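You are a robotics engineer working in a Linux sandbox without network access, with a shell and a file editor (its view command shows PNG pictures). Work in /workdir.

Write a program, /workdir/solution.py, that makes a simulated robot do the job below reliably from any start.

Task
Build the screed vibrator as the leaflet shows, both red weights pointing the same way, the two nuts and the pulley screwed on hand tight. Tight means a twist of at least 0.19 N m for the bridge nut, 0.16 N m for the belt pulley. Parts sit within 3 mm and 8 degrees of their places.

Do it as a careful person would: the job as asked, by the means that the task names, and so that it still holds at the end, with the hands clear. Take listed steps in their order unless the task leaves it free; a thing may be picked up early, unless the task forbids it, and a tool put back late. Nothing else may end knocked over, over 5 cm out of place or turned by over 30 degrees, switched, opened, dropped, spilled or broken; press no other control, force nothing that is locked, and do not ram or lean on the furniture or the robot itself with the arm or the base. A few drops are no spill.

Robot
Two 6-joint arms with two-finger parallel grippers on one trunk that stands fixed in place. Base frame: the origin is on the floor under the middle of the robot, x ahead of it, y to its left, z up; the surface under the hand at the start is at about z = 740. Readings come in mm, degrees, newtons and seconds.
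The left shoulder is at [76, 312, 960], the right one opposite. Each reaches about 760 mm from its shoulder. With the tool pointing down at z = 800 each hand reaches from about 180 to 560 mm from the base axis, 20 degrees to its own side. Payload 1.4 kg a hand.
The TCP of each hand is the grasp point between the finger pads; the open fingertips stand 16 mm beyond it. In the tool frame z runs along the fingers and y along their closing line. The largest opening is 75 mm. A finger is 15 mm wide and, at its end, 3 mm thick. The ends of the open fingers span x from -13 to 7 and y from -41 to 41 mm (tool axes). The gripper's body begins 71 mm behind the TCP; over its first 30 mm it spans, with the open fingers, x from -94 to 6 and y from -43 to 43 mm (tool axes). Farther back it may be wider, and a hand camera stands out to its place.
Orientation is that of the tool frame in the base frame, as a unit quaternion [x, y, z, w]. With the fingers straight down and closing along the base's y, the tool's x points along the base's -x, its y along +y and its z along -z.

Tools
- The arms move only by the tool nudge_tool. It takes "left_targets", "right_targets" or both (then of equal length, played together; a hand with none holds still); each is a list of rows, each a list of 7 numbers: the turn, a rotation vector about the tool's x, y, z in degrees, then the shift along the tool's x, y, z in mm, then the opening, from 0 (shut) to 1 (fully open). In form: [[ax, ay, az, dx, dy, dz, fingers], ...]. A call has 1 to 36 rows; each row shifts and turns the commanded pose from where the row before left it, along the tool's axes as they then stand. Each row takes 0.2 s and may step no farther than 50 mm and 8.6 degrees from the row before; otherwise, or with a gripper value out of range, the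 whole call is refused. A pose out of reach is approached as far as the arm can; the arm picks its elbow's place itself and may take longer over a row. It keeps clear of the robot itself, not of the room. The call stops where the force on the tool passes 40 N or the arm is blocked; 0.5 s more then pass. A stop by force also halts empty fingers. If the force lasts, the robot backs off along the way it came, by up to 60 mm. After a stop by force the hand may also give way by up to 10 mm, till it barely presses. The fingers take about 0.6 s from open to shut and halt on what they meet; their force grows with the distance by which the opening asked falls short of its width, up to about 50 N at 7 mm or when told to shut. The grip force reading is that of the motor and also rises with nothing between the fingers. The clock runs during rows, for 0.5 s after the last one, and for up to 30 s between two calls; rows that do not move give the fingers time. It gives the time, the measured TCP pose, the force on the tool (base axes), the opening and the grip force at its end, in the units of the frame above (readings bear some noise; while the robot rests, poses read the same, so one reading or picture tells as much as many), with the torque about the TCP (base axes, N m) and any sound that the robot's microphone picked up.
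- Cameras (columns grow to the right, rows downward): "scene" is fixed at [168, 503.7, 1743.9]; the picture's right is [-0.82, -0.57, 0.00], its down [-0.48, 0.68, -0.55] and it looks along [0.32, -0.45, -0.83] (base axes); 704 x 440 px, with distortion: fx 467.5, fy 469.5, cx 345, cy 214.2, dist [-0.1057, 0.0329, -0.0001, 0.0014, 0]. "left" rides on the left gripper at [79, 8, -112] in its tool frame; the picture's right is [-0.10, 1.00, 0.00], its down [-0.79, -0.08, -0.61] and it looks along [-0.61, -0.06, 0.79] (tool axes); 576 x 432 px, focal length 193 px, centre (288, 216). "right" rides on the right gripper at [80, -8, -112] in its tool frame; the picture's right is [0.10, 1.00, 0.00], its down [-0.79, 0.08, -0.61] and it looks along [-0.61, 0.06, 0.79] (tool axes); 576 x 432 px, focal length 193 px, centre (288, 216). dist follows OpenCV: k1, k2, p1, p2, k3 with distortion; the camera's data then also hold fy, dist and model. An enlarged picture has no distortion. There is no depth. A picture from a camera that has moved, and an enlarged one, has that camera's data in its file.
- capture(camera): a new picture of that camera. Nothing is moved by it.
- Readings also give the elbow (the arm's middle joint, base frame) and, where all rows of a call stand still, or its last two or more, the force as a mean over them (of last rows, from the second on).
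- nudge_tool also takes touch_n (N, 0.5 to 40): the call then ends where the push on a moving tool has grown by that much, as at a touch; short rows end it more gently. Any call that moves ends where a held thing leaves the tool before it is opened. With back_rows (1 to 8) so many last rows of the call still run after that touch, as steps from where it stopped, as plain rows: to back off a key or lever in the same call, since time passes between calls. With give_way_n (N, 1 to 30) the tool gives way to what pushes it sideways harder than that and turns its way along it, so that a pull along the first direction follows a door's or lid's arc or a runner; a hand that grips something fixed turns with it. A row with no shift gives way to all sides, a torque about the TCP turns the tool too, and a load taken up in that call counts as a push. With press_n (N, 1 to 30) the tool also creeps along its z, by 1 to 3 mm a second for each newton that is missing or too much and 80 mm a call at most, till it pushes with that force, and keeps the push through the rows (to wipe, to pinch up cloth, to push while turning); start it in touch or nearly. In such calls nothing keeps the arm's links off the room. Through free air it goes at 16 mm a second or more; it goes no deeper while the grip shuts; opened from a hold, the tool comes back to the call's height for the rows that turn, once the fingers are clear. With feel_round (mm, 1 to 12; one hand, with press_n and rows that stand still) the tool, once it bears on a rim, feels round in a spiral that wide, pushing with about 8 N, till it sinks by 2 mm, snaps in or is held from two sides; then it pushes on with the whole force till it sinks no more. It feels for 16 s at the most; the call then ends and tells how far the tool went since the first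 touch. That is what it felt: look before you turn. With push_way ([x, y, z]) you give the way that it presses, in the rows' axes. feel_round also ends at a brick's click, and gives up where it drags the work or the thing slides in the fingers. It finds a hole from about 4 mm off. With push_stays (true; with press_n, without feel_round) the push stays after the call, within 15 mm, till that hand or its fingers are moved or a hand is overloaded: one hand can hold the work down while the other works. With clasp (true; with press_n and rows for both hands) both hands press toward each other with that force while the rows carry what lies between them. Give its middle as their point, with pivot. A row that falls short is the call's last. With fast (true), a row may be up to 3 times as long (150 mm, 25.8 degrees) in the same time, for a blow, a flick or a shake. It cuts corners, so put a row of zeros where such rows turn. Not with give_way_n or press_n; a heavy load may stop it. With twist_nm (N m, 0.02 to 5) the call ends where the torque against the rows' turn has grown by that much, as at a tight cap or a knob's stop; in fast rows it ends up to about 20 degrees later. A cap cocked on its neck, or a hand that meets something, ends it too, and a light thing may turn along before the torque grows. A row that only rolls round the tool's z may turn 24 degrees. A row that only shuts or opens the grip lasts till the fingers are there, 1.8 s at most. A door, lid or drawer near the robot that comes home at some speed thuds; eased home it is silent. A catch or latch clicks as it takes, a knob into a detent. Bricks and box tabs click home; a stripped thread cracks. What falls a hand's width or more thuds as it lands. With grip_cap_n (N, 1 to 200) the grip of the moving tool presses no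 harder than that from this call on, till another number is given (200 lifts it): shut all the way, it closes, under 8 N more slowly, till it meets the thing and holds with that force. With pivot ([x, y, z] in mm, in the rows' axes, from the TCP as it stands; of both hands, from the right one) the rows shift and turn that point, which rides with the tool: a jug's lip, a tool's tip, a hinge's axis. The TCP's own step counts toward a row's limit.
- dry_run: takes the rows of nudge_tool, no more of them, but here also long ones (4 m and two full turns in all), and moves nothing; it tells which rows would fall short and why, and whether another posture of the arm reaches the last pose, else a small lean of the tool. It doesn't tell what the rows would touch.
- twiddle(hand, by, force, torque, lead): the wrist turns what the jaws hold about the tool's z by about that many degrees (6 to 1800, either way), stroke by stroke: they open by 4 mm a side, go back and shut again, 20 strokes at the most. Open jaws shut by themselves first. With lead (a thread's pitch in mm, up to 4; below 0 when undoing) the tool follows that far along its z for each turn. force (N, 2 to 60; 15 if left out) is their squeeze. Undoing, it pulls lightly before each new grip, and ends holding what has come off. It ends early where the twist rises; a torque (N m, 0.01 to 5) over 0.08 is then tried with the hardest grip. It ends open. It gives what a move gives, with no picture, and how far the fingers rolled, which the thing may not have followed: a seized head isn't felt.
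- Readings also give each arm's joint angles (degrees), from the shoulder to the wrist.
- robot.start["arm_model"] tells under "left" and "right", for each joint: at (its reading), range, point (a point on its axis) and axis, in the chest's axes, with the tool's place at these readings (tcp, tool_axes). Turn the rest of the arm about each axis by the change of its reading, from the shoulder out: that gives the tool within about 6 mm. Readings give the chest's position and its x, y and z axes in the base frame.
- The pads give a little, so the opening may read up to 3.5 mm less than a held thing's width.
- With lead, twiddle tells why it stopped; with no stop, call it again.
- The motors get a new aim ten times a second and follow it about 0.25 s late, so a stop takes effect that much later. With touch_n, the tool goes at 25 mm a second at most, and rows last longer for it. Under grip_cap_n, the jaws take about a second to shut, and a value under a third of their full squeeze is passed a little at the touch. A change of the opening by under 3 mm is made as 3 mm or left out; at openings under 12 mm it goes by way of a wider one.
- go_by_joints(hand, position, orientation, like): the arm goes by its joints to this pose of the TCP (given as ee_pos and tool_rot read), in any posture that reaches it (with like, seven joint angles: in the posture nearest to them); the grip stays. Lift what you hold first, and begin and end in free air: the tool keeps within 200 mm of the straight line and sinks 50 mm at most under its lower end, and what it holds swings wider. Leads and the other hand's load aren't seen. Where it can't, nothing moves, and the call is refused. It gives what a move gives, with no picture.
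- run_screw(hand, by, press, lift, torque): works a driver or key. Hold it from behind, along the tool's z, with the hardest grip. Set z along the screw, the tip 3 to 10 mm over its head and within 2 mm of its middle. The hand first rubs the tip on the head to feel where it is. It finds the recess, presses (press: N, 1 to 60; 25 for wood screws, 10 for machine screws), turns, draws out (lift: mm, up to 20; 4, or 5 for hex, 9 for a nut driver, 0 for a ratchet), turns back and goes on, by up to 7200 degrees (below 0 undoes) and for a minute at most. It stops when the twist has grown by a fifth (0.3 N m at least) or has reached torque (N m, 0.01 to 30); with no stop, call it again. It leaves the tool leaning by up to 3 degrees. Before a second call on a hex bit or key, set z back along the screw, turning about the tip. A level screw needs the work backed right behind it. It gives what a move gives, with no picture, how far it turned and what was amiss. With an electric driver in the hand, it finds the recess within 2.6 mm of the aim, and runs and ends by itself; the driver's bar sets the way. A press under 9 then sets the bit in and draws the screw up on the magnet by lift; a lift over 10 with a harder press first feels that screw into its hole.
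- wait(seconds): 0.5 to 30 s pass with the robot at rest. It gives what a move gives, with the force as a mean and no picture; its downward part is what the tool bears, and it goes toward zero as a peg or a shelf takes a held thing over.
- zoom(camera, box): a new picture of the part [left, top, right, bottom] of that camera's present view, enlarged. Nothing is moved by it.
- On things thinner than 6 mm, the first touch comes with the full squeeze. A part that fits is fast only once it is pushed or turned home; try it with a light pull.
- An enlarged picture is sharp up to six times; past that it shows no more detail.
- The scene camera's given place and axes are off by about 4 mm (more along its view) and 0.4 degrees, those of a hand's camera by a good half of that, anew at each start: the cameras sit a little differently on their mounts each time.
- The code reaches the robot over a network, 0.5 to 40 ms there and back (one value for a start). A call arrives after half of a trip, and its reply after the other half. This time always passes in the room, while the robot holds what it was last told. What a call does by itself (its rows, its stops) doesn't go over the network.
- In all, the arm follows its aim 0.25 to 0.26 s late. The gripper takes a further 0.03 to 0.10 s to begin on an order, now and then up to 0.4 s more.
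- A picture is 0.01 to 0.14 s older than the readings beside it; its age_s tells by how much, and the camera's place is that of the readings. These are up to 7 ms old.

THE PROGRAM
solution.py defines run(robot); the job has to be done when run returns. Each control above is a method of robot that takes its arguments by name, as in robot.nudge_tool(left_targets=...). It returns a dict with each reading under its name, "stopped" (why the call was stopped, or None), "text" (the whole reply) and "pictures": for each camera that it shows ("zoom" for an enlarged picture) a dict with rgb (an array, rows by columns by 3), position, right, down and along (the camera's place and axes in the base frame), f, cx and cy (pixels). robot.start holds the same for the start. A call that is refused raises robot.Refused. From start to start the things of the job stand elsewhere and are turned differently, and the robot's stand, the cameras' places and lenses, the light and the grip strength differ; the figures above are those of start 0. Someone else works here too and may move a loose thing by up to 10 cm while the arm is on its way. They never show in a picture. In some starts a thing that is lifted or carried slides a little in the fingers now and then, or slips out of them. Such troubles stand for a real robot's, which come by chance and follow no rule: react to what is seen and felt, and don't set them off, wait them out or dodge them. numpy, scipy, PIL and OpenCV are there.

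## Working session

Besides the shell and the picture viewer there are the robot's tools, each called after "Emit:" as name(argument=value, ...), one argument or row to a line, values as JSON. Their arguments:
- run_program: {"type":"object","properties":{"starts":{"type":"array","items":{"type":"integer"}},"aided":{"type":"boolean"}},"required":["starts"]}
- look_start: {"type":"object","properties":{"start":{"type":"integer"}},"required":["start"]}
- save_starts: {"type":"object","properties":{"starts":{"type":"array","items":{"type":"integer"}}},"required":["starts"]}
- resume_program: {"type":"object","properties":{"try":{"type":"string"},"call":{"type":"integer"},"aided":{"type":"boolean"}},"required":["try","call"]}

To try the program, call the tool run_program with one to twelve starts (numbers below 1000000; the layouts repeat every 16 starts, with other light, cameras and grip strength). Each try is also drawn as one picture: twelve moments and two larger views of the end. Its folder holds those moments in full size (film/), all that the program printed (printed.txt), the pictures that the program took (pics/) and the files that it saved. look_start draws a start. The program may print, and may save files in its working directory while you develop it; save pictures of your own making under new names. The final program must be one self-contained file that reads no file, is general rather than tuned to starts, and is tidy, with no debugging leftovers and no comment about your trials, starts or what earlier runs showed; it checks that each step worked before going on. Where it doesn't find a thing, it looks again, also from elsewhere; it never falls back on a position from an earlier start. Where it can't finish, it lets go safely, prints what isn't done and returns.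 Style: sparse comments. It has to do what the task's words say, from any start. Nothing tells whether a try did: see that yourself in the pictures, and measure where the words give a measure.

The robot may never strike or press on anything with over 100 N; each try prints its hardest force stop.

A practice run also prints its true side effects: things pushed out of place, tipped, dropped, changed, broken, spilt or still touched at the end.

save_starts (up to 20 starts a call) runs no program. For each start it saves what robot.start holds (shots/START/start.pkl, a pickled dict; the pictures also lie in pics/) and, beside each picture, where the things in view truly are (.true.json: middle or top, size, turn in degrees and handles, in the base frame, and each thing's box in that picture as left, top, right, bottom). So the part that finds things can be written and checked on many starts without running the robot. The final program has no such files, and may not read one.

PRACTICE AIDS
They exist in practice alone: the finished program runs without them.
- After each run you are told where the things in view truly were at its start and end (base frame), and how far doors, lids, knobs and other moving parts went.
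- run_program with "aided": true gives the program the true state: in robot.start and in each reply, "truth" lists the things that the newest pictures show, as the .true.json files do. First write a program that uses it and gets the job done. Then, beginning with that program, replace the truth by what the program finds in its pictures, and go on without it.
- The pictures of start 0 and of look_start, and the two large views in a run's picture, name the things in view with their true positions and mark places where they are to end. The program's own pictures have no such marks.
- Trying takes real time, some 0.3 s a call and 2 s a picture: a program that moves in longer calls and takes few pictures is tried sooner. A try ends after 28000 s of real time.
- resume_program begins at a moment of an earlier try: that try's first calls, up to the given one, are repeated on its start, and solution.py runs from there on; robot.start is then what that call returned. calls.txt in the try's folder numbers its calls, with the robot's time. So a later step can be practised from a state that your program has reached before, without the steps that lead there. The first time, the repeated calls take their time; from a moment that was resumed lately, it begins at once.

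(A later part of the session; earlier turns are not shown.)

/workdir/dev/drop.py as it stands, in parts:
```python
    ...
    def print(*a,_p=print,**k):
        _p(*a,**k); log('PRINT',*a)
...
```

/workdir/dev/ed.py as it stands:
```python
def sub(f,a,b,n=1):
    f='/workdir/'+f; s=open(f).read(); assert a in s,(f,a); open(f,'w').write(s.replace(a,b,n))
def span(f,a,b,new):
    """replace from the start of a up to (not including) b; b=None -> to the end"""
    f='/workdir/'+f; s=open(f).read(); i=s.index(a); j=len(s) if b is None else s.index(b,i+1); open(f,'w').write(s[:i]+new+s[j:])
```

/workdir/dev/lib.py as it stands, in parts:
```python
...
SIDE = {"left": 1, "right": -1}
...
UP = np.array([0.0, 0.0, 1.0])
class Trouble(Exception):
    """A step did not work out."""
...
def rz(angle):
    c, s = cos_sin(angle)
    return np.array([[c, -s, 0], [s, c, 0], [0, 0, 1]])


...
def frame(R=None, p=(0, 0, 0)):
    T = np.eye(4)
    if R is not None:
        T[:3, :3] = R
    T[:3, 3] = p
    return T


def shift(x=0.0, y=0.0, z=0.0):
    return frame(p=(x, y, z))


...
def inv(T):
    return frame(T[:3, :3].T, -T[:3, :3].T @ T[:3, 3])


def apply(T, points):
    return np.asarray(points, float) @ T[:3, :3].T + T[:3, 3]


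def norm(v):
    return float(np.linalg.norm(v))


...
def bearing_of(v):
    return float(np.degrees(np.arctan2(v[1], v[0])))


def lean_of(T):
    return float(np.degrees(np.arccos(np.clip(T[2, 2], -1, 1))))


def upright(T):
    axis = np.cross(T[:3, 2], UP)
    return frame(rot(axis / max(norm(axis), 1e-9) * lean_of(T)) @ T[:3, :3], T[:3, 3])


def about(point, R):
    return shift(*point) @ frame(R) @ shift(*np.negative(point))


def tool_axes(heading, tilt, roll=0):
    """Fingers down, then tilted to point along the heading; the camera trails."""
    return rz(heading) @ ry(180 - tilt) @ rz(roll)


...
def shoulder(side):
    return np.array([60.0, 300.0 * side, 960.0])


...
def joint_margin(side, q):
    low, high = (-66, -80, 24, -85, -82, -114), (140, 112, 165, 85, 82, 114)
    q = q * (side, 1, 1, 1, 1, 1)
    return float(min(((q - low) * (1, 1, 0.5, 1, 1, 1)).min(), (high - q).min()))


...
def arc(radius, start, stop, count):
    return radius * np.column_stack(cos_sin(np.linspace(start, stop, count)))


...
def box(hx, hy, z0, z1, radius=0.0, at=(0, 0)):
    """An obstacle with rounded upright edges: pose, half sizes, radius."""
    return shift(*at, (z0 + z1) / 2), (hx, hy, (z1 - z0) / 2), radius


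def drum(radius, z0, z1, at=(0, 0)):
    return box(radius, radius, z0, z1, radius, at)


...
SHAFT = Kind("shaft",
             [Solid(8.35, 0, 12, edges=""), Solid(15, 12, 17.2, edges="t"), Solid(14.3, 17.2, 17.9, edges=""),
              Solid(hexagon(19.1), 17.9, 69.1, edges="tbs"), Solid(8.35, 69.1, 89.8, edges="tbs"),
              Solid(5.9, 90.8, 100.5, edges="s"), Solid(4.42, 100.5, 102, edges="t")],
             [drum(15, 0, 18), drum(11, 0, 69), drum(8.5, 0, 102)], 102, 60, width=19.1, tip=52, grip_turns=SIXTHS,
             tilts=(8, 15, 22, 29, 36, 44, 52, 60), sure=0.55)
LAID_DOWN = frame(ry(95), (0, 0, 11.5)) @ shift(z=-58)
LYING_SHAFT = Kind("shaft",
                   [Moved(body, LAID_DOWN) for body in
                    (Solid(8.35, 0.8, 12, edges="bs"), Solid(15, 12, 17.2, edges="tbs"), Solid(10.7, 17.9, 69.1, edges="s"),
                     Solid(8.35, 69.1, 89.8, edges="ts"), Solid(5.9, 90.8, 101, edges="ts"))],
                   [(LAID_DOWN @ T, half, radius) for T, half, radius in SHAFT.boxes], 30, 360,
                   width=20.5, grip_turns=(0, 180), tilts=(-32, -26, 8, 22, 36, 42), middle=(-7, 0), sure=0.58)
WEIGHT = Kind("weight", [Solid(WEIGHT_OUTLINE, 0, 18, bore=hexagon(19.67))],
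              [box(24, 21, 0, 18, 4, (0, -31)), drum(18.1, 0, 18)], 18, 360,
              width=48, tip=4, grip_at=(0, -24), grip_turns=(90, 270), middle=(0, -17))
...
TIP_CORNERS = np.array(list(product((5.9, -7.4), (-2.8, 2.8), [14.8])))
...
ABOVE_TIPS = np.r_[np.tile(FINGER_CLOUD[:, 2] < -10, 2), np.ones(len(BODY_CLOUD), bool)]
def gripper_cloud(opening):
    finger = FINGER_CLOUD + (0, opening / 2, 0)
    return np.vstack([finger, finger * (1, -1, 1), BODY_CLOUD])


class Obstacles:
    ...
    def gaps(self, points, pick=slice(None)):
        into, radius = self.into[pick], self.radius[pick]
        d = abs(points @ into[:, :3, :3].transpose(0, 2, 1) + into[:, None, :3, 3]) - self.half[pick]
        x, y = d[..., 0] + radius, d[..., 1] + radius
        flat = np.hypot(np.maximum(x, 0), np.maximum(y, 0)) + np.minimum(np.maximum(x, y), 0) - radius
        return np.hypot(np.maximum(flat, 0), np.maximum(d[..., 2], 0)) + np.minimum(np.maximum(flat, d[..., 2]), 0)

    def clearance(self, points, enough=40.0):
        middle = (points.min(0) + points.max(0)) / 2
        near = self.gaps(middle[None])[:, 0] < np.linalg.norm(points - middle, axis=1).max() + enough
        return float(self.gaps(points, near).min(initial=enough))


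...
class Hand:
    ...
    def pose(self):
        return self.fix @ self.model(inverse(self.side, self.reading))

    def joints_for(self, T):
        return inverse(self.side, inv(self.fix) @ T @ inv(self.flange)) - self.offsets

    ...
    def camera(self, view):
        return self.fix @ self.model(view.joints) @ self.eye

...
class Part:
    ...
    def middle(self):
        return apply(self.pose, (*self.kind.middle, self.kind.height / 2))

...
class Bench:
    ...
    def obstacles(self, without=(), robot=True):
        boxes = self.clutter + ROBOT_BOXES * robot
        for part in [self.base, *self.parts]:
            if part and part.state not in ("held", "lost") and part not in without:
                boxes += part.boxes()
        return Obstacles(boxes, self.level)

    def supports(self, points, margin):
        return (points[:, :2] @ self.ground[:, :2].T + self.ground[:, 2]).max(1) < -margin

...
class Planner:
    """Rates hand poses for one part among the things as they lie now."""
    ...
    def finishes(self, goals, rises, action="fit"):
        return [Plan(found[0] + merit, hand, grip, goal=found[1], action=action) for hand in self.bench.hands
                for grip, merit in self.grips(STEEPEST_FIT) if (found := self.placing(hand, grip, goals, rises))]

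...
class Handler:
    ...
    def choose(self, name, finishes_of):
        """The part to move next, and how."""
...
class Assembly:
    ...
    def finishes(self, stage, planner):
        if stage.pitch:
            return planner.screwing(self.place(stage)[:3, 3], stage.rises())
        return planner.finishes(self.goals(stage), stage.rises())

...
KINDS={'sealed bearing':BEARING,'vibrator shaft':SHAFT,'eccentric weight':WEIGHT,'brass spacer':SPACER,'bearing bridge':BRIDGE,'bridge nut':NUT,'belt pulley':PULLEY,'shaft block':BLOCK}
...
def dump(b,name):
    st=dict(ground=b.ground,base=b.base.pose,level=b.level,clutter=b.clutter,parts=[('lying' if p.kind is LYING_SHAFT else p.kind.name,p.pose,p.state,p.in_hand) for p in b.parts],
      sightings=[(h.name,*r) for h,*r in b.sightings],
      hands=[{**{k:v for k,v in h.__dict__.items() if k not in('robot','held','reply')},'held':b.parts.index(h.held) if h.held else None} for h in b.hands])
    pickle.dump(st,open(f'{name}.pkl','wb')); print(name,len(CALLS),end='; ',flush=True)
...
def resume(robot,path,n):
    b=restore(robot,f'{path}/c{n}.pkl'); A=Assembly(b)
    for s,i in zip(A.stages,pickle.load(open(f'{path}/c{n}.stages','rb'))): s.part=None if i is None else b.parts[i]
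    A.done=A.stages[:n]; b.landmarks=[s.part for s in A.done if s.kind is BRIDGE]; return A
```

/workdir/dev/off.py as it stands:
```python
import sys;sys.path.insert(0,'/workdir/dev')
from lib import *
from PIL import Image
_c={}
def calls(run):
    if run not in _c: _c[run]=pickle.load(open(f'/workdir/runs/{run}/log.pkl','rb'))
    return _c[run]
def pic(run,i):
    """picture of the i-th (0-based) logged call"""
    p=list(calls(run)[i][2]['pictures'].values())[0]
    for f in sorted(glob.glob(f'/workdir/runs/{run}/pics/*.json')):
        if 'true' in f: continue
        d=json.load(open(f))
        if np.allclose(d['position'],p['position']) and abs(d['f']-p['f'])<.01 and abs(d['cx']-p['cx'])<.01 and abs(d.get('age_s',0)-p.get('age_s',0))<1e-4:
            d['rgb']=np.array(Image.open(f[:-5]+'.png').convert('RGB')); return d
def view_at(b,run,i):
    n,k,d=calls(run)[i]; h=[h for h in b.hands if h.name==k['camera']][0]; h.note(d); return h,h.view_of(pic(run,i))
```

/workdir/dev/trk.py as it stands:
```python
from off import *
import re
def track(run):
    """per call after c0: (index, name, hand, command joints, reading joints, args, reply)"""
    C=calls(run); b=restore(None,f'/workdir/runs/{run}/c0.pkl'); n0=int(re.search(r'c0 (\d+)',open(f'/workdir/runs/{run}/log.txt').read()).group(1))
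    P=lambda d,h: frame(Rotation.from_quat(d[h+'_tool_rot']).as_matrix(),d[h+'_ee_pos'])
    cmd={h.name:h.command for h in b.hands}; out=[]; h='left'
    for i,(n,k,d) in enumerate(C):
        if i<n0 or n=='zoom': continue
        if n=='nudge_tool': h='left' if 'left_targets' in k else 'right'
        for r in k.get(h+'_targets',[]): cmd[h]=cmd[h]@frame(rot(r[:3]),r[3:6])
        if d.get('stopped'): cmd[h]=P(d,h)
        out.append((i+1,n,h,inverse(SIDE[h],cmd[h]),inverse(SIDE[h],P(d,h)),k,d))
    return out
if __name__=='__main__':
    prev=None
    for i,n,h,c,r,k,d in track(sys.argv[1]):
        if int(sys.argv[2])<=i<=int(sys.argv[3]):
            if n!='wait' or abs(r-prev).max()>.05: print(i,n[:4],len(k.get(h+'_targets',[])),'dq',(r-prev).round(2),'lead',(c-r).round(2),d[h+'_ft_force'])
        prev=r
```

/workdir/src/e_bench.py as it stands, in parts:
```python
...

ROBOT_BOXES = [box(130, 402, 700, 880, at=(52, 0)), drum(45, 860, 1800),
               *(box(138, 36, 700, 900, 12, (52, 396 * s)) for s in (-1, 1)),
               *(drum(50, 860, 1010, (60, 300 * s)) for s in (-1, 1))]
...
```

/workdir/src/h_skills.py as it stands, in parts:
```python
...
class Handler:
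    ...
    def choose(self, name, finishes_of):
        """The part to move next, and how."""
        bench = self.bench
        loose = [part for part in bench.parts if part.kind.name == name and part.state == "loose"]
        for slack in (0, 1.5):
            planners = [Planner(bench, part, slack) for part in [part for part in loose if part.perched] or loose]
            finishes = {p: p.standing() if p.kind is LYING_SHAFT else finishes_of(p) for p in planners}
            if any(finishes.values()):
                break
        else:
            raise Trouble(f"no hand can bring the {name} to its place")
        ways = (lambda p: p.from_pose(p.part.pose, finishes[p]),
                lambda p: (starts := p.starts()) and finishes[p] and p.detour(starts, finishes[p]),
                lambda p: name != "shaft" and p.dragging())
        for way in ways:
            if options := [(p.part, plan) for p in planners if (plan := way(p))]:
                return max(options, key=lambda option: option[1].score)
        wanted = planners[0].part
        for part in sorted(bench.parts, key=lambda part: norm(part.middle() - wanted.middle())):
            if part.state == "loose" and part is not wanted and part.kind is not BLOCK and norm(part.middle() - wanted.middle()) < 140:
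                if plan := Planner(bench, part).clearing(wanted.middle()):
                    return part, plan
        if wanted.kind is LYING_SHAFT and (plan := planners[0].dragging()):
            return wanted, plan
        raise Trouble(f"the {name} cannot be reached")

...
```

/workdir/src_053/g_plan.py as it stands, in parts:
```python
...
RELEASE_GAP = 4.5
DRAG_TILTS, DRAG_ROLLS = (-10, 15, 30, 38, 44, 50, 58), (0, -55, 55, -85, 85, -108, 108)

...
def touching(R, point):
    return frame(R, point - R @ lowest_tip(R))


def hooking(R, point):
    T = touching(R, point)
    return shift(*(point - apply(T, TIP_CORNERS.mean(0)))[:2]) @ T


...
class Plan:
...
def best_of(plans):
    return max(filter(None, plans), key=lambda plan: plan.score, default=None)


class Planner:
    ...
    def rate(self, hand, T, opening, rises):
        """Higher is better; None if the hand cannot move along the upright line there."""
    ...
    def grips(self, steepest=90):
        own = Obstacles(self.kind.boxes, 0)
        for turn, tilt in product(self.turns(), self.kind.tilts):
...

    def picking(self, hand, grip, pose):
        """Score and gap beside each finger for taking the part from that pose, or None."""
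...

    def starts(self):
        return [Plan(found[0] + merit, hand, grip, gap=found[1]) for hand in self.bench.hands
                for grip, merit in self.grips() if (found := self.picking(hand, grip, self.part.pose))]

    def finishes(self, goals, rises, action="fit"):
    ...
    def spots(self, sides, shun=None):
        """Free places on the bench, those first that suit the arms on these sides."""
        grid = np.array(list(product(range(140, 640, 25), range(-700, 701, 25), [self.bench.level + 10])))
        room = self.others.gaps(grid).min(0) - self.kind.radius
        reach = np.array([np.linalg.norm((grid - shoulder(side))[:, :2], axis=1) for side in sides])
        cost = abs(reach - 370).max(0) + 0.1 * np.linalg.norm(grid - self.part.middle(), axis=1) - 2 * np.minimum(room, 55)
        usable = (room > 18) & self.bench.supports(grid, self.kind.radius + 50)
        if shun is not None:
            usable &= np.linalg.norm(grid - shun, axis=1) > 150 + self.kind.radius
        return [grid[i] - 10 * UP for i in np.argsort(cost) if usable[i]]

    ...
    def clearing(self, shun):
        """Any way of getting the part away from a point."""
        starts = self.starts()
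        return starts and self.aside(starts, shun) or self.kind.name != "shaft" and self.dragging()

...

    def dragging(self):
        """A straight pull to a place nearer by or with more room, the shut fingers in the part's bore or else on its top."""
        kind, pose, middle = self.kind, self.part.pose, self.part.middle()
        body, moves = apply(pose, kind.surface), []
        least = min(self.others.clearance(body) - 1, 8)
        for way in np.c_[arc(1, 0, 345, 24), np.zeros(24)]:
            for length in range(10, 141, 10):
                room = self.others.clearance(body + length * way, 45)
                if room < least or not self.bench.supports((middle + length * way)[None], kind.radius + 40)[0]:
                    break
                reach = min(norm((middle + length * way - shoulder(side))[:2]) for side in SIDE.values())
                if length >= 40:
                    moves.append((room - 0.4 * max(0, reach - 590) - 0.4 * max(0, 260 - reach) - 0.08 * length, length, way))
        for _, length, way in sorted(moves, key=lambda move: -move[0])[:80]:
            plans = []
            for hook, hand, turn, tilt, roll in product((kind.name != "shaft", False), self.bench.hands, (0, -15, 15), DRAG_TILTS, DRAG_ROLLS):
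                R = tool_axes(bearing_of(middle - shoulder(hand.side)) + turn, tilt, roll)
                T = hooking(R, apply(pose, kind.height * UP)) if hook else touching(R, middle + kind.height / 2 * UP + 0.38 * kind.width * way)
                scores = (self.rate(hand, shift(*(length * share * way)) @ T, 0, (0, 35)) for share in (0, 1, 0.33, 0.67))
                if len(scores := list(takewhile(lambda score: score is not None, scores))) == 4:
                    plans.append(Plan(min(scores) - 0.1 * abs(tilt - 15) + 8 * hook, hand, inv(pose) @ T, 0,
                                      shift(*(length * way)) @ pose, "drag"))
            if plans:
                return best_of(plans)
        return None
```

View /workdir/v/m.jpg

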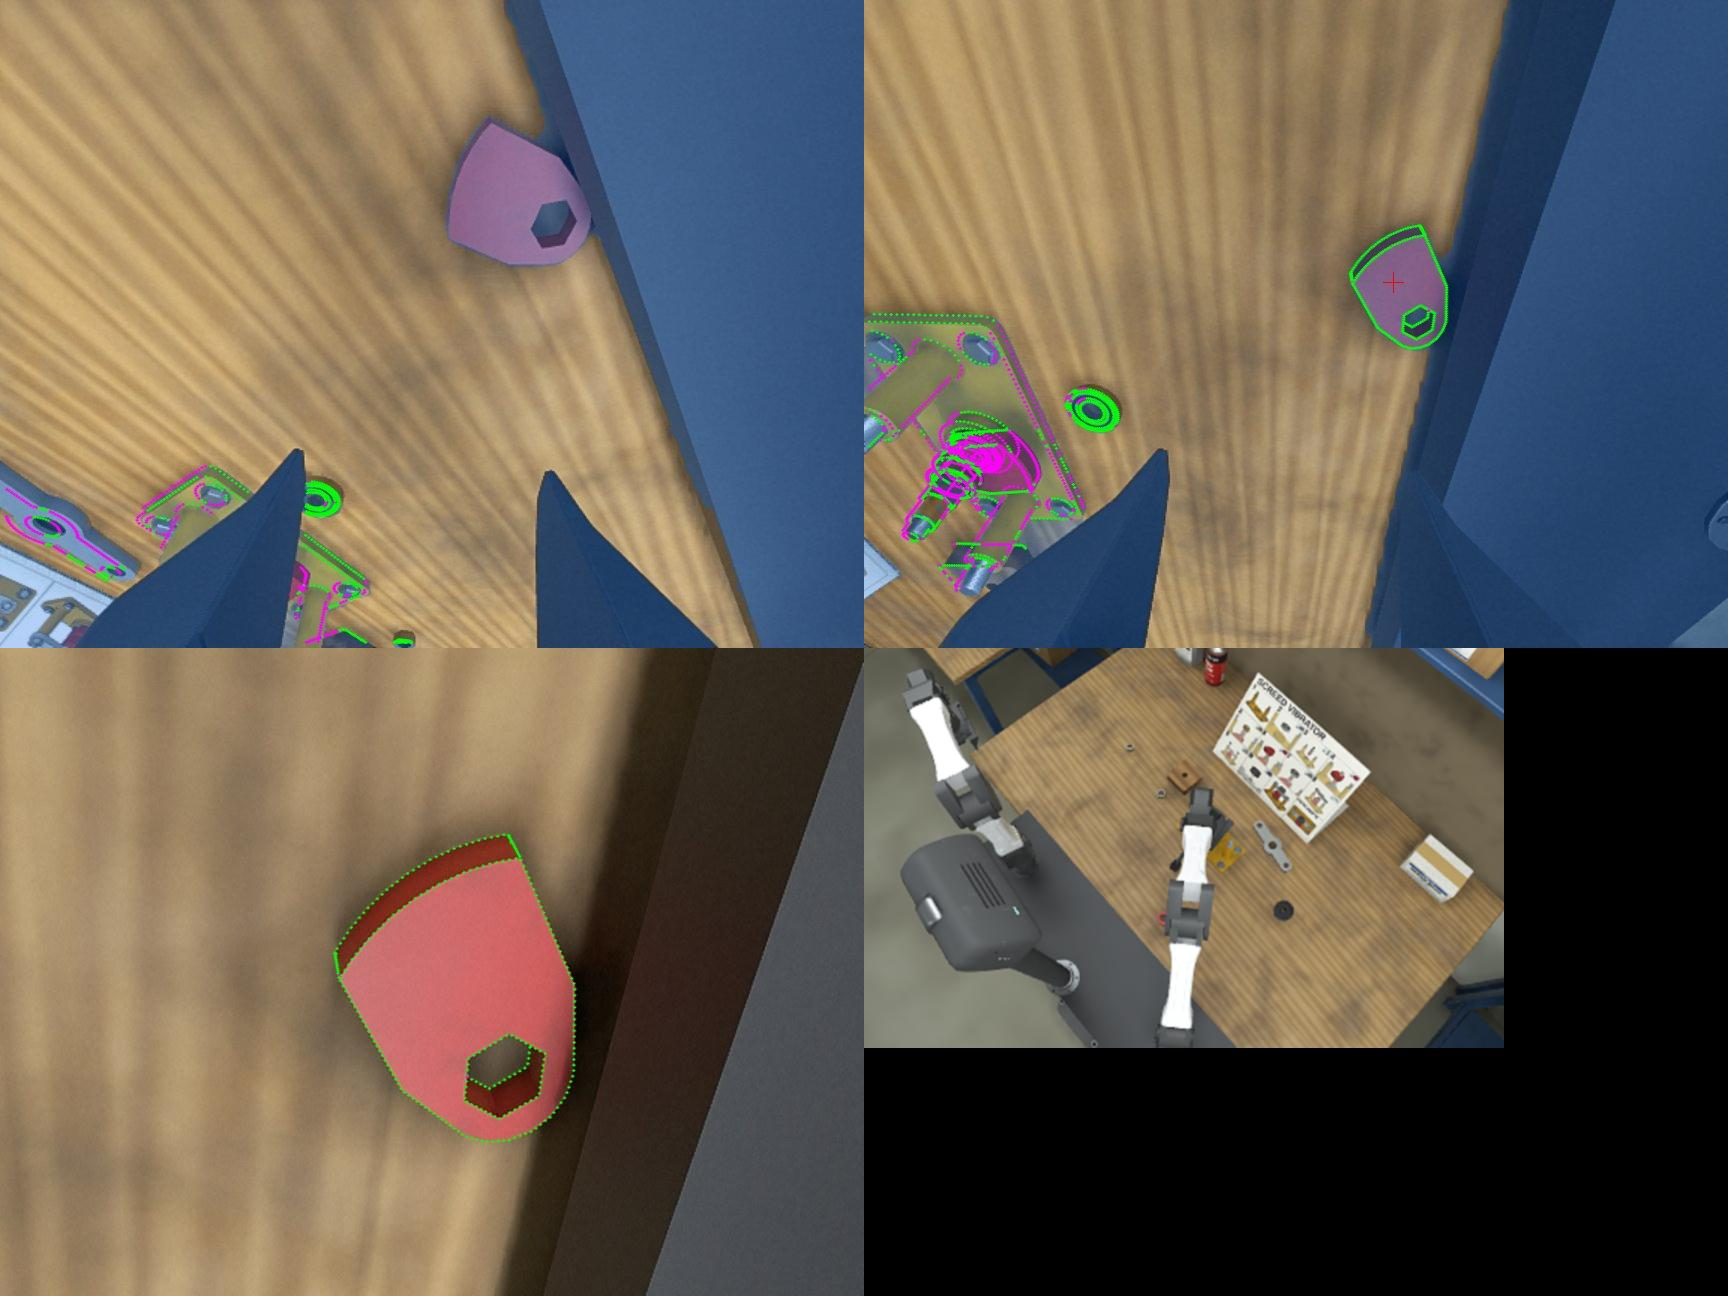

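```bash
cd /workdir && cat dev/m8.py dev/t22.py dev/t24.py; ls -d runs/*/ | sed 's/runs\///; s/_start.*//' | sort -u | tr '\n' ' '; grep -l "dry_run" runs/*/calls.txt | head
```

```text
import re
def run(robot):
    b=Bench(robot); h=b.hands[1]; rng=np.random.default_rng(0); O=Obstacles(ROBOT_BOXES,0); out=[]; shown=0
    h.swing([posture(-1,0,330,300,15)]); h.rest()
    while len(out)<420:
        a=rng.uniform(-125,62); 
        R=tool_axes(a+rng.uniform(-40,40),rng.uniform(-16,40),rng.uniform(-90,90))
        p=shoulder(-1)*(1,1,0)+rz(a)@(rng.uniform(170,400),0,rng.choice([750,760,790,850,930]))
        T=frame(R,p); P=apply(T,gripper_cloud(60)); g=O.clearance(P,99)
        q=inverse(-1,T)
        if not -12<g<45 or joint_margin(-1,q)<2: continue
        q0=inverse(-1,h.command); qm=posture(-1,q[0],330,300,15)
        path=[forward(-1,q0+(qm-q0)*s) for s in (.25,.5,.75,1)]+[forward(-1,qm+(q-qm)*s) for s in (.2,.4,.6,.8,1)]
        c=h.command; h.jaws=60; rows=h.rows(path); h.command=c
        try: r=robot.dry_run(right_targets=rows)
        except robot.Refused as e: print(e); continue
        if shown<3 and 'body' in r['text']: print(r['text'][-500:]); shown+=1
        out.append((T,g,r['text']))
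    pickle.dump(out,open('dry.pkl','wb'))
from trk import *
run='048_start26'
O=Obstacles(ROBOT_BOXES,0)
for i,n,h,c,r,k,d in track(run):
    if n=='nudge_tool' and ("robot's body" in d['text'] or i in (1292,1336,1338)):
        T=forward(SIDE[h],r); P=apply(T,gripper_cloud(d[h+'_opening']))
        g=O.gaps(P); j=np.unravel_index(g.argmin(),g.shape)
        print(i,r.round(0),T[:3,3].round(0),'gap',g.min().round(1),j[0],gripper_cloud(d[h+'_opening'])[j[1]].round(0),P[j[1]].round(0), 'wrist',apply(T,-HAND).round(0))
from off import *
D=pickle.load(open('../runs/050_start0/dry.pkl','rb'))
O=Obstacles(ROBOT_BOXES,0); rows=[]
for T,g,t in D:
    P=apply(T,gripper_cloud(60)); G=O.gaps(P); j=np.unravel_index(G.argmin(),G.shape)
    bad="body" in t and 'row 9' in t; other='fall short' in t and not bad
    rows.append((j[0],round(g),bad,other,P[j[1]].round(),gripper_cloud(60)[j[1]].round()))
import collections
for name,sel in (('front',lambda r:r[0]==0 and r[4][0]>175 and r[4][1]>-390),('side',lambda r:r[0]==0 and r[4][1]<-395),('top',lambda r:r[0]==0 and r[4][0]<=175 and r[4][1]>=-395),('mast',lambda r:r[0]==1),('shoulder',lambda r:r[0]>1)):
    R=sorted([r for r in rows if sel(r) and not r[3]],key=lambda r:r[1])
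    print(name,' '.join(f"{r[1]}{'X' if r[2] else ''}" for r in R))
print(sum(r[3] for r in rows))
for r in sorted([r for r in rows if r[2]],key=lambda r:-r[1])[:22]: print(r)
001 003 004 005 006 007 008 009 010 011 012 013 014 015 016 017 018 019 020 021 022 023 024 025 026 027 028 029 030 031 032 033 034 035 036 037 038 039 040 041 042 043 044 045 046 047 048 049 050 051 052 053 054 runs/003_start0/calls.txt
runs/050_start0/calls.txt
```

```bash
cd /workdir/dev && cat > t32.py <<'E'
from off import *
run='054_start94'
A=resume(None,f'/workdir/runs/{run}',4); b=A.bench
C=calls(run)
for i in range(378,388): print(i,C[i][0])
def plane(i,p,q):
    h,v=view_at(b,run,i); h.fix=np.eye(4); cam=h.camera(v)
    r=[cam[:3,:3]@np.r_[(np.array(u)/1.5-v.centre)/v.f,1] for u in (p,q)]
    n=np.cross(*r); n/=norm(n); return cam[:3,3],n
top=[plane(382,(541,0),(757,640)),plane(385,(1616-864,0),(1443-864,510)),plane(386,(862,660-648),(647,1295-648))]
bot=[plane(385,(1548-864,0),(1420-864,490)),plane(386,(716,650-648),(545,1295-648))]
for L in (top,bot):
    for c,n in L:
        print(c,n,[ (z,round(c[0]-(n[1]*(-74-c[1])+n[2]*(z-c[2]))/n[0],1)) for z in (740,760,780,800,820,840,860,880,900)])
E
python3 t32.py
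```

```text
378 nudge_tool
379 wait
380 nudge_tool
381 wait
382 zoom
383 nudge_tool
384 wait
385 zoom
386 zoom
387 nudge_tool
[ 185.07 -153.64 1021.67] [ 0.99 -0.   -0.13] [(740, np.float64(149.1)), (760, np.float64(151.7)), (780, np.float64(154.2)), (800, np.float64(156.8)), (820, np.float64(159.4)), (840, np.float64(161.9)), (860, np.float64(164.5)), (880, np.float64(167.1)), (900, np.float64(169.7))]
[ 254.61 -201.57 1062.42] [ 0.92  0.01 -0.4 ] [(740, np.float64(111.7)), (760, np.float64(120.5)), (780, np.float64(129.3)), (800, np.float64(138.1)), (820, np.float64(146.9)), (840, np.float64(155.7)), (860, np.float64(164.5)), (880, np.float64(173.3)), (900, np.float64(182.1))]
[ 254.61 -201.57 1062.42] [ 0.92  0.01 -0.4 ] [(740, np.float64(113.0)), (760, np.float64(121.8)), (780, np.float64(130.5)), (800, np.float64(139.2)), (820, np.float64(148.0)), (840, np.float64(156.7)), (860, np.float64(165.4)), (880, np.float64(174.2)), (900, np.float64(182.9))]
[ 254.61 -201.57 1062.42] [ 0.95  0.02 -0.32] [(740, np.float64(141.6)), (760, np.float64(148.5)), (780, np.float64(155.4)), (800, np.float64(162.2)), (820, np.float64(169.1)), (840, np.float64(176.0)), (860, np.float64(182.9)), (880, np.float64(189.7)), (900, np.float64(196.6))]
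[ 254.61 -201.57 1062.42] [ 0.95  0.   -0.32] [(740, np.float64(145.8)), (760, np.float64(152.5)), (780, np.float64(159.2)), (800, np.float64(165.9)), (820, np.float64(172.7)), (840, np.float64(179.4)), (860, np.float64(186.1)), (880, np.float64(192.8)), (900, np.float64(199.6))]
```

```bash
cd /workdir/dev && cat t11.py && python3 t24.py | head -12 | cut -c1-900
```

```text
from t10 import *
import sys
from multiprocessing import Pool
def sim(s):
    b=restore(None,RUN[s]); A=Assembly(b); out=f'{s:2} '; t0=time.time()
    if s==15: b.parts.append(Part(SPACER,shift(39,542,b.level)))
    for st in A.stages:
        out+=' | '
        try:
            for _ in range(6):
                t=time.time(); part,plan=A.handler.choose(st.kind.name,lambda p:A.finishes(st,p))
                out+=f'{plan.hand.name[0]}{plan.action[0]}{"" if part.kind.name==st.kind.name else part.kind.name}{plan.score:.0f}'+(f'/{plan.stroke}' if plan.stroke else '')+(f'({time.time()-t:.0f}s)' if time.time()-t>6 else '')+' '
                part.pose=plan.goal
                if part.kind is LYING_SHAFT and lean_of(plan.goal)>45: part.kind,part.pose=SHAFT,upright(part.pose@LAID_DOWN)
                if plan.action=='fit': part.state='fitted'; st.part=part; break
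            else: out+='LOOP'; break
            if st.kind is BEARING:
                top=apply(part.pose,(0,0,12+(16 if st.rides else 5))); p=Planner(b,part).pressing(top,max(25,b.height_to_clear(shift(*top))),28,PRESS_JAWS); out+=f'p{p.score:.0f}' if p else 'pNONE'
        except Trouble as e: out+=str(e); break
    return out+f' {time.time()-t0:.0f}s'
if __name__=='__main__':
    with Pool(2) as p:
        for o in p.imap(sim,[int(a) for a in sys.argv[1:]] or range(16)): print(o,flush=True)
front -5 -3 -3 -3 -2 -2 -2 -1 -1 0 0 0 1 1 1 1 1 2 2 2 3 3 4 4 5 6 6 7 8 8 9 9 9 10 10 11 11 12 12 12 13 13 13 13 14 14 14 14 14 15 15 16 17 17 17 17 18 18 18 18 19 19 20 21 22 22 22 23 23 23 24 24 24 25 26 26 26 26 26 26 26 26 27 27 27 27 28 29 29 29 29 30 31 33 33 33 33 33 34 35 36 36 36 36 36 37 37 38 38 39 39 40 40 40 40 40 41 41 41 41 42 42 43 43 45
side 
top -12 -12 -12 -11 -11 -11 -11 -9 -9 -9 -8 -6 -6 -6 -4 -4 -4 -1 0 0 1 4 5 10 11 18 20 27 33 33 34 34 35 38
mast 
shoulder -11 -11X -10X -10X -10X -9X -9X -9X -9X -9X -9 -8 -8 -8X -7X -7 -7 -7X -7X -6 -6 -6X -5 -5 -5X -4 -4 -4X -4X -3X -3 -3X -3X -3X -3X -3 -2 -2 -2X -2 -1X 0X 0 0X 0 1X 1X 2X 2 2X 2 3 3 3X 3 3X 4X 4 4X 4X 4X 5X 5X 6 6X 7 7X 7X 8 8 8 8 8X 8 9 9 9X 9 9 10X 10 10 10 10 11X 11X 11X 12 12 12 12 13 13 13 13 13 13 14 14 14X 14 14X 15 15X 15 16 16 16 16 16 17 17 18 18 18 18 19 19X 19 19 19 19 19 20 20 20X 20 21X 21X 21 22 22 23 23 23 23 23 24X 24 24 24X 25 25 25X 25 25 25 25 26 26 26X 26 26 26 26 26 27 27 27 28 28 28 28 28 29 29 29 30 30 30 30 30 30 30 30 31 31 31 31 31 31 31 32 32 32 32 32 32 32 33 33 33 34 34 35 35 35 35 35 35 35 36 37 37 37 37 37 37 37 38 38 38 38 39 39 39 39 40 40 40 40 40 40 40 41 41 41 41 41 41 41 41 42 42 42 42 42 42 42 43 43 43 43 43 43 43 43 44 44 44 44 44 44 44 44 44 44 44 44 45 45
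0
(np.int64(2), 26, True, False, array([ 176., -431.,  806.]), array([-49.,  59., -55.]))
(np.int64(2), 25, True, False, array([  -8., -427.,  869.]), array([ 100.,  -22., -138.]))
(np.int64(2), 24, True, False, array([ 155., -426.,  794.]), array([  6., -59., -55.]))
(np.int64(2), 24, True, False, array([  -4., -426.,  810.]), array([  6., -59., -55.]))
(np.int64(2), 21, True, False, array([  14., -423.,  827.]), array([ 100.,  -22., -138.]))
(np.int64(2), 21, True, False, array([  40., -423.,  871.]), array([ 100.,  -22., -138.]))
```

```bash
cd /workdir && for r in 047 048 051 052 053 054; do for d in runs/${r}_start*; do awk -v d=$d '/ plan /{p=$0} /is not where it was/{w=1; print d, p} w&&/ plan /&&!/is not/{ if(k!=NR){print "      ->", $0; w=0} }' $d/log.txt 2>/dev/null; done; done | sed -E 's/runs\///; s/\[[0-9]+ [0-9]+s\] plan//; s/ gap.*//' | head -120
```

```text
047_start18  weight [ 446.35 -261.74] right move 56.83
      ->  weight [ 416.59 -320.13] right move 56.4
047_start24  spacer [527.47 131.03] left fit 15.23
      ->  spacer [528.81 130.61] left fit 15.02
047_start24  spacer [528.81 130.61] left fit 15.02
      ->  spacer [491.48 182.25] left fit 19.02
047_start25  bearing [634.61 319.68] left fit 27.59
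      ->  bearing [658.75 260.64] left fit 27.25
047_start29  weight [ 379.85 -121.08] left fit 29.15
      ->  weight [ 379.69 -121.2 ] right fit 27.5
047_start29  weight [ 379.69 -121.2 ] right fit 27.5
      ->  weight [304.75 -88.  ] right fit 12.86
047_start31  nut [382.34 522.85] left fit 11.22
      ->  nut [386.9  523.57] left fit 12.1
047_start31  nut [386.9  523.57] left fit 12.1
      ->  nut [386.58 523.97] left fit 10.1
048_start17  spacer [ 679.14 -100.83] right drag 10.69
      ->  spacer [ 679.14 -100.83] right drag 5.61
048_start17  nut [289.78  -0.24] right fit 20.03
      ->  nut [322.68 -47.48] right fit 19.52
048_start20  weight [290.35   0.51] left fit 28.86
      ->  weight [665.24   4.03] right move 49.38
048_start20  weight [259.27  15.38] left move 57.86
      ->  weight [211.16  17.6 ] right drag 7.1
048_start20  weight [263.35  23.49] left move 52.87
      ->  weight [212.33  17.88] right drag 7.01
048_start20  weight [264.35  24.89] right move 51.52
      ->  weight [213.38  20.91] right drag 7.11
048_start20  weight [262.89  26.21] right move 51.42
      ->  weight [215.65  20.64] right drag 8.89
048_start20  weight [264.6   24.38] left move 47.92
      ->  weight [217.36  17.38] right drag 8.99
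048_start20  weight [266.68  20.06] left move 52.53
      ->  weight [219.65  17.78] right drag 9.01
048_start20  weight [271.03  24.32] left move 56.83
      ->  weight [219.95  17.6 ] right drag 9.03
048_start20  weight [270.9   22.35] left move 51.19
      ->  weight [222.03  17.08] right drag 9.13
048_start21  bearing [277.91 846.78] left fit 20.57
      ->  bearing [343.93 780.69] left fit 20.69
048_start26  pulley [ -23.64 -483.83] right fit 21.19
      ->  pulley [ -69.72 -476.55] right fit 19.89
048_start26  pulley [ -69.72 -476.55] right fit 18.2
048_start28  bridge [ 516.79 -208.56] right fit 23.23
      ->  bridge [ 456.95 -213.41] right fit 23.17
051_start42  bearing [ 248.62 -417.86] right fit 18.45
      ->  bearing [ 232.82 -480.3 ] right fit 19.71
051_start43  spacer [477.09 530.94] left fit 19.02
      ->  spacer [536.9  553.78] left fit 18.62
051_start47  bearing [206.93 554.4 ] left fit 30.27
      ->  bearing [172.59 492.88] left fit 28.63
051_start52  bearing [597.01 392.77] left fit 21.16
      ->  bearing [666.52 399.25] left fit 17.82
051_start53  bearing [277.75 842.86] left fit 20.57
      ->  bearing [324.18 330.98] left fit 20.53
052_start62  shaft [519.48  46.72] right fit 26.32
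      ->  shaft [519.35  47.91] left fit 22.7
052_start62  shaft [519.35  47.91] left fit 22.7
      ->  shaft [519.55  46.44] left fit 22.11
052_start62  shaft [519.55  46.44] left fit 22.11
      ->  shaft [519.46  47.71] right fit 16.7
052_start62  shaft [519.46  47.71] right fit 16.7
      ->  shaft [520.26  46.77] left fit 15.96
052_start62  shaft [520.26  46.77] left fit 15.96
      ->  shaft [520.54  46.32] left fit 12.72
052_start62  shaft [520.54  46.32] left fit 12.72
      ->  shaft [519.87  45.8 ] right fit 7.24
052_start62  shaft [519.87  45.8 ] right fit 7.24
      ->  shaft [519.63  46.62] left fit 7.75
052_start62  shaft [519.63  46.62] left fit 7.75
052_start63  bridge [412.42 494.67] left drag 23.49
      ->  bridge [489.08 506.84] left fit 22.92
052_start63  bridge [489.08 506.84] left fit 22.92
      ->  bridge [561.18 522.39] left drag 21.95
052_start63  bridge [561.18 522.39] left drag 21.95
      ->  bridge [504.92 514.61] left fit 21.94
052_start63  bridge [354.71 423.4 ] left fit 26.6
      ->  bridge [355.05 423.52] left fit 26.29
052_start66  shaft [504.35 258.32] left fit 30.07
      ->  shaft [509.25 264.94] left fit 28.5
052_start66  shaft [509.25 264.94] left fit 28.5
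      ->  shaft [505.02 257.82] left fit 28.51
052_start66  shaft [505.02 257.82] left fit 28.51
      ->  shaft [503.68 252.43] left fit 29.67
052_start66  shaft [503.68 252.43] left fit 29.67
      ->  shaft [313.95 275.1 ] left move 17.63
052_start66  spacer [412.83 347.35] left fit 20.92
      ->  spacer [476.5  408.85] left fit 20.9
052_start67  pulley [366.71 -58.76] right fit 16.44
      ->  pulley [363.32 -62.96] right fit 15.47
052_start67  pulley [363.32 -62.96] right fit 15.47
      ->  pulley [362.92 -62.86] right fit 15.43
052_start67  pulley [362.92 -62.86] right fit 15.43
      ->  pulley [362.52 -64.18] right fit 14.56
052_start67  pulley [362.52 -64.18] right fit 14.56
      ->  pulley [362.66 -63.63] right fit 14.48
052_start67  pulley [362.66 -63.63] right fit 14.48
      ->  pulley [362.71 -63.54] right fit 13.76
052_start67  pulley [362.71 -63.54] right fit 13.76
      ->  pulley [363.22 -62.98] right fit 13.07
052_start67  pulley [363.22 -62.98] right fit 13.07
      ->  pulley [362.53 -63.69] right fit 11.03
052_start67  pulley [362.53 -63.69] right fit 11.03
      ->  pulley [362.57 -63.27] right fit 10.69
052_start67  pulley [362.57 -63.27] right fit 10.69
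052_start68  spacer [461.55 400.85] left fit 18.99
      ->  spacer [445.91 489.11] left fit 18.94
052_start69  bearing [278.83 846.55] left fit 20.57
      ->  bearing [324.81 331.43] left fit 20.52
052_start69  bearing [286.78 846.92] left fit 28.34
      ->  bearing [286.66 846.78] left fit 27.84
052_start71  weight [ 320.75 -134.67] right move 56.53
      ->  weight [360.8  -92.72] right fit 27.2
053_start72  bearing [534.36 268.69] left fit 20.98
      ->  bearing [593.69 287.65] left fit 21.03
053_start78  pulley [317.66   0.29] left fit 22.94
      ->  pulley [257.78 -52.33] left fit 21.07
053_start79  weight [413.6  129.15] left fit 28.54
      ->  weight [413.61 129.19] left fit 21.21
053_start79  weight [413.61 129.19] left fit 21.21
```

```bash
cd /workdir/dev && cat > t33.py <<'E'
from off import *
import sys,copy
from multiprocessing import Pool
RUN={s%16:f'/workdir/runs/{"053" if s<84 else "054"}_start{s}' for s in range(80,96)}
def chain(A,st):
    out=''
    for _ in range(8):
        part,plan=A.handler.choose(st.kind.name,lambda p:A.finishes(st,p))
        out+=f'{plan.hand.name[0]}{plan.action[0]}{"" if part.kind.name==st.kind.name else part.kind.name}{plan.score:.0f} '
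        if plan.action=='drag' and norm(apply(plan.grip,TIP_CORNERS.mean(0))[:2])>3: out+='TOP '
        yield part,plan,out
        part.pose=plan.goal
        if part.kind is LYING_SHAFT and lean_of(plan.goal)>45: part.kind,part.pose=SHAFT,upright(part.pose@LAID_DOWN)
        if plan.action=='fit': part.state='fitted'; st.part=part; return
    raise Trouble('LOOP '+out)
def state(A): return [(p.kind,p.pose.copy(),p.state) for p in A.bench.parts],[s.part for s in A.stages]
def load(A,S):
    for p,v in zip(A.bench.parts,S[0]): p.kind,p.pose,p.state=v
    for s,p in zip(A.stages,S[1]): s.part=p
def sim(a):
    s,seed,N=a; rng=np.random.default_rng(s+100*seed)
    A=resume(None,RUN[s],0); b=A.bench; moments=[]; res=[]
    for st in A.stages:
        for part,plan,out in chain(A,st): moments.append((st,part,state(A)))
    for st,part,S in moments:
        for k in range(N):
            load(A,S); O=b.obstacles([part],robot=False)
            for _ in range(200):
                d=rng.uniform(55,100)*rz(rng.uniform(0,360))[:,0]
                T=shift(*d)@about(part.middle(),rz(rng.uniform(-20,20)))@part.pose; P=apply(T,part.kind.surface)
                under=(P[:,0]<150)&(abs(P[:,1])<410)
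                if O.clearance(P)>6 and not under.any() and b.supports(P,5).all(): break
            part.pose=T; t=time.time(); out=''; S2=state(A); m=part.middle()[:2].round(); name=part.kind.name
            try:
                for _,_,out in chain(A,st): pass
                ok='TOP' not in out
            except Trouble as e: out+=str(e); ok=False
            res.append((s,A.stages.index(st),name,m,ok,out,round(time.time()-t),(S2[0] and [('lying' if k is LYING_SHAFT else k.name,p,z) for k,p,z in S2[0]],[b.parts.index(p) if p else None for p in S2[1]])))
    return res
if __name__=='__main__':
    seed,N=int(sys.argv[1]),int(sys.argv[2]); allr=[]
    with Pool(2) as p:
        for res in p.imap(sim,[(s,seed,N) for s in range(16)]):
            allr+=res
            for r in res:
                if not r[4] or r[6]>25: print(*r[:7],flush=True)
    print(len(allr),sum(not r[4] for r in allr)); pickle.dump(allr,open(f'/tmp/mc{seed}.pkl','wb'))
E
export OMP_NUM_THREADS=1 OPENBLAS_NUM_THREADS=1; time timeout 570 python3 t33.py 0 3
```

```text
1 3 spacer [728.  31.] False the spacer cannot be reached 3
1 3 spacer [ 654. -103.] False rd3 TOP rm42 rf20  2
2 4 weight [209.  -4.] False the weight cannot be reached 0
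4 4 weight [640.  69.] False ld20 ld20 ld20 ld21 ld20 ld21 ld20 ld21 LOOP ld20 ld20 ld20 ld21 ld20 ld21 ld20 ld21  3
4 4 weight [675.  97.] False ld20 ld21 ld21 ld21 ld21 ld21 ld21 ld21 LOOP ld20 ld21 ld21 ld21 ld21 ld21 ld21 ld21  3
8 4 weight [213. -56.] False rd11 TOP lf16  0
10 4 weight [ 225. -416.] False rd12 TOP rf26  0
10 4 weight [ 161. -443.] False rd1 TOP rf26  0
11 8 nut [799. 434.] False ld5 TOP lm45 lf21  1
11 8 nut [809. 447.] False the nut cannot be reached 2
12 4 weight [201. -57.] False the weight cannot be reached 0
13 3 spacer [598.  -8.] False ld12 TOP lf16  1
13 8 nut [843. 325.] False the nut cannot be reached 2
14 4 weight [182. -30.] False the weight cannot be reached 0
627 14
real	2m18.544s
user	4m23.689s
sys	0m0.158s
```

```bash
cd /workdir && cat > /tmp/e8.py <<'E'
import sys; sys.path.insert(0,'/workdir/dev')
from ed import *
sub('src/e_bench.py',"ROBOT_BOXES = [box(130, 402, 700, 880, at=(52, 0)), drum(45, 860, 1800),",
 "ROBOT_BOXES = [box(128, 402, 785, 876, at=(50, 0)), box(114, 402, 700, 785, at=(36, 0)), drum(45, 860, 1800),")
sub('src/g_plan.py',"DRAG_TILTS, DRAG_ROLLS = (-10, 15, 30, 38, 44, 50, 58), (0, -55, 55, -85, 85, -108, 108)",
"""DRAG_LEANS = [*product((0, -15, 15), (-10, 15, 30, 38, 44, 50, 58)), *product((-60, 60, -90, 90, -120, 120), (22, 36))]
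DRAG_ROLLS = (0, -30, 30, -55, 55, -85, 85, -108, 108)""")
sub('src/g_plan.py',"""    def starts(self):
        return [Plan(found[0] + merit, hand, grip, gap=found[1]) for hand in self.bench.hands
                for grip, merit in self.grips() if (found := self.picking(hand, grip, self.part.pose))]
""","""    def starts(self, pose):
        return [Plan(found[0] + merit, hand, grip, gap=found[1]) for hand in self.bench.hands
                for grip, merit in self.grips() if (found := self.picking(hand, grip, pose))]
""")
sub('src/g_plan.py',"starts = self.starts()","starts = self.starts(self.part.pose)")
sub('src/h_skills.py',"(starts := p.starts())","(starts := p.starts(p.part.pose))")
sub('src/g_plan.py',"""        usable = (room > 18)""","""        cost += np.maximum(0, 140 - Obstacles(ROBOT_BOXES, 0).gaps(grid + 50 * UP).min(0))
        usable = (room > 18)""")
span('src/g_plan.py',"    def dragging(self):",None,'''    def pulling(self, move, hook):
        """The best hand pose for a straight pull, the shut fingers in the part's bore or else on its top."""
        kind, pose, middle, plans = self.kind, self.part.pose, self.part.middle(), []
        top = middle + kind.height / 2 * UP + 0.38 * kind.width * move / norm(move)
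        for hand, (turn, tilt), roll in product(self.bench.hands, DRAG_LEANS, DRAG_ROLLS):
            R = tool_axes(bearing_of(middle - shoulder(hand.side)) + turn, tilt, roll + turn * (abs(turn) > 45))
            T = hooking(R, apply(pose, kind.height * UP)) if hook else touching(R, top)
            scores = (self.rate(hand, shift(*(share * move)) @ T, 0, (0, 35)) for share in (0, 1, 0.33, 0.67))
            if len(scores := list(takewhile(lambda score: score is not None, scores))) == 4:
                plans.append(Plan(min(scores) - 0.1 * abs(tilt - 15) + 8 * hook, hand, inv(pose) @ T, 0, shift(*move) @ pose, "drag"))
        return best_of(plans)

    def dragging(self):
        """A pull to a place nearer by or with more room, best to one where the part can be taken."""
        kind, middle = self.kind, self.part.middle()
        body, moves = apply(self.part.pose, kind.surface), []
        least = min(self.others.clearance(body) - 1, 8)
        for way in np.c_[arc(1, 0, 345, 24), np.zeros(24)]:
            for length in range(20, 141, 20):
                room = min(self.others.clearance(body + step * way, 45) for step in (length - 10, length))
                if room < least or not self.bench.supports((middle + length * way)[None], kind.radius + 40)[0]:
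                    break
                reach = min(norm((middle + length * way - shoulder(side))[:2]) for side in SIDE.values())
                if length >= 40:
                    moves.append((room - 0.4 * max(0, reach - 590) - 0.4 * max(0, 260 - reach) - 0.08 * length, length * way))
        moves = [move for _, move in sorted(moves, key=lambda rated: -rated[0])[:70]]
        useful = (move for move in moves if self.starts(shift(*move) @ self.part.pose))
        for hook, choice in ((True, useful), (True, moves), (False, moves))[2 * (kind.name == "shaft"):]:
            if plan := next(filter(None, (self.pulling(move, hook) for move in choice)), None):
                return plan
        return None


''')
E
python3 /tmp/e8.py && python3 build.py lib && cd dev && export OMP_NUM_THREADS=1 OPENBLAS_NUM_THREADS=1; time timeout 570 python3 t33.py 0 3
```

```text
1 3 spacer [728.  31.] False the spacer cannot be reached 16
8 4 weight [188. -56.] False the weight cannot be reached 0
11 8 nut [799. 434.] False ld5 TOP lm45 lf21  6
11 8 nut [809. 447.] False the nut cannot be reached 7
13 8 nut [843. 325.] False the nut cannot be reached 6
14 4 weight [182. -30.] False the weight cannot be reached 0
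627 6
real	2m25.912s
user	4m36.905s
sys	0m0.198s
```

```bash
cd /workdir/dev && cat > t34.py <<'E'
from t33 import *
def show(A,part):
    P=Planner(A.bench,part); print('origin',part.pose[:3,3],bearing_of(part.pose[:,0]),'least',P.others.clearance(apply(part.pose,part.kind.surface)))
    t=time.time(); plan=P.dragging()
    if plan: T=part.pose@plan.grip; print(plan.hand.name,plan.score,plan.goal[:3,3],plan.hand.joints_for(T),T[:3,2],time.time()-t)
    else:
        res=[]
        for hand,(turn,tilt),roll in product(A.bench.hands,[*DRAG_LEANS,*product((-60,60,-90,90,-120,120,150,-150),(44,52))],DRAG_ROLLS):
            R=tool_axes(bearing_of(part.middle()-shoulder(hand.side))+turn,tilt,roll+turn*(abs(turn)>45)); T=hooking(R,apply(part.pose,part.kind.height*UP))
            m=min(joint_margin(hand.side,hand.joints_for(shift(z=z)@T)) for z in (0,35))
            c=apply(T,gripper_cloud(0))
            if m>0: res.append((round(min(P.others.clearance(c+z*UP) for z in (0,35)),1),round(c[ABOVE_TIPS,2].min()-A.bench.level),round(m),hand.name,turn,tilt,roll))
        print(sorted(res,reverse=True)[:6])
A=resume(None,RUN[14],4); w=[p for p in A.bench.parts if p.kind is WEIGHT and p.state=='loose'][0]
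w.pose=frame(rz(35),(186,-74,A.bench.level))@shift(0,17); show(A,w)
for r in pickle.load(open('/tmp/mc0.pkl','rb')):
    if not r[4] and r[2]=='weight':
        A=resume(None,RUN[r[0]],0); K={k.name:k for k in KINDS.values()}; K['lying']=LYING_SHAFT
        load(A,([(K[k],p,z) for k,p,z in r[7][0]],[None if i is None else A.bench.parts[i] for i in r[7][1]]))
        show(A,min(A.bench.parts,key=lambda p:norm(p.middle()[:2]-r[3])))
E
python3 t34.py
```

```text
origin [176.25 -60.07 739.15] 35.0 least 8.308060230466879
[(-3.9, 30, 4, 'right', 120, 52, -30), (-4.0, 31, 11, 'left', -90, 52, 30), (-4.1, 33, 13, 'right', 120, 44, -30), (-4.4, 36, 14, 'right', 120, 36, -30), (-4.6, 34, 9, 'left', -90, 44, 30), (-4.6, 21, 13, 'left', -60, 52, 30)]
origin [194.63 -72.28 739.82] -158.6530658537951 least 6.330836016874144
[(14.4, 31, 10, 'left', -90, 52, 30), (14.4, 30, 2, 'right', 120, 52, -30), (14.1, 33, 11, 'right', 120, 44, -30), (13.9, 34, 11, 'left', -90, 44, 30), (13.8, 36, 15, 'right', 120, 36, -30), (13.7, 37, 21, 'right', 90, 36, -30)]
origin [169.45 -17.87 739.15] 45.39161028467205 least 1.9651192846421282
[(-10.4, 36, 8, 'right', 120, 36, -30), (-10.8, 31, 14, 'left', -90, 52, 30), (-10.9, 31, 18, 'right', 90, 52, -30), (-11.0, 34, 15, 'right', 90, 44, -30), (-11.0, 33, 14, 'left', -90, 44, 0), (-11.0, 33, 7, 'right', 120, 44, -30)]
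```

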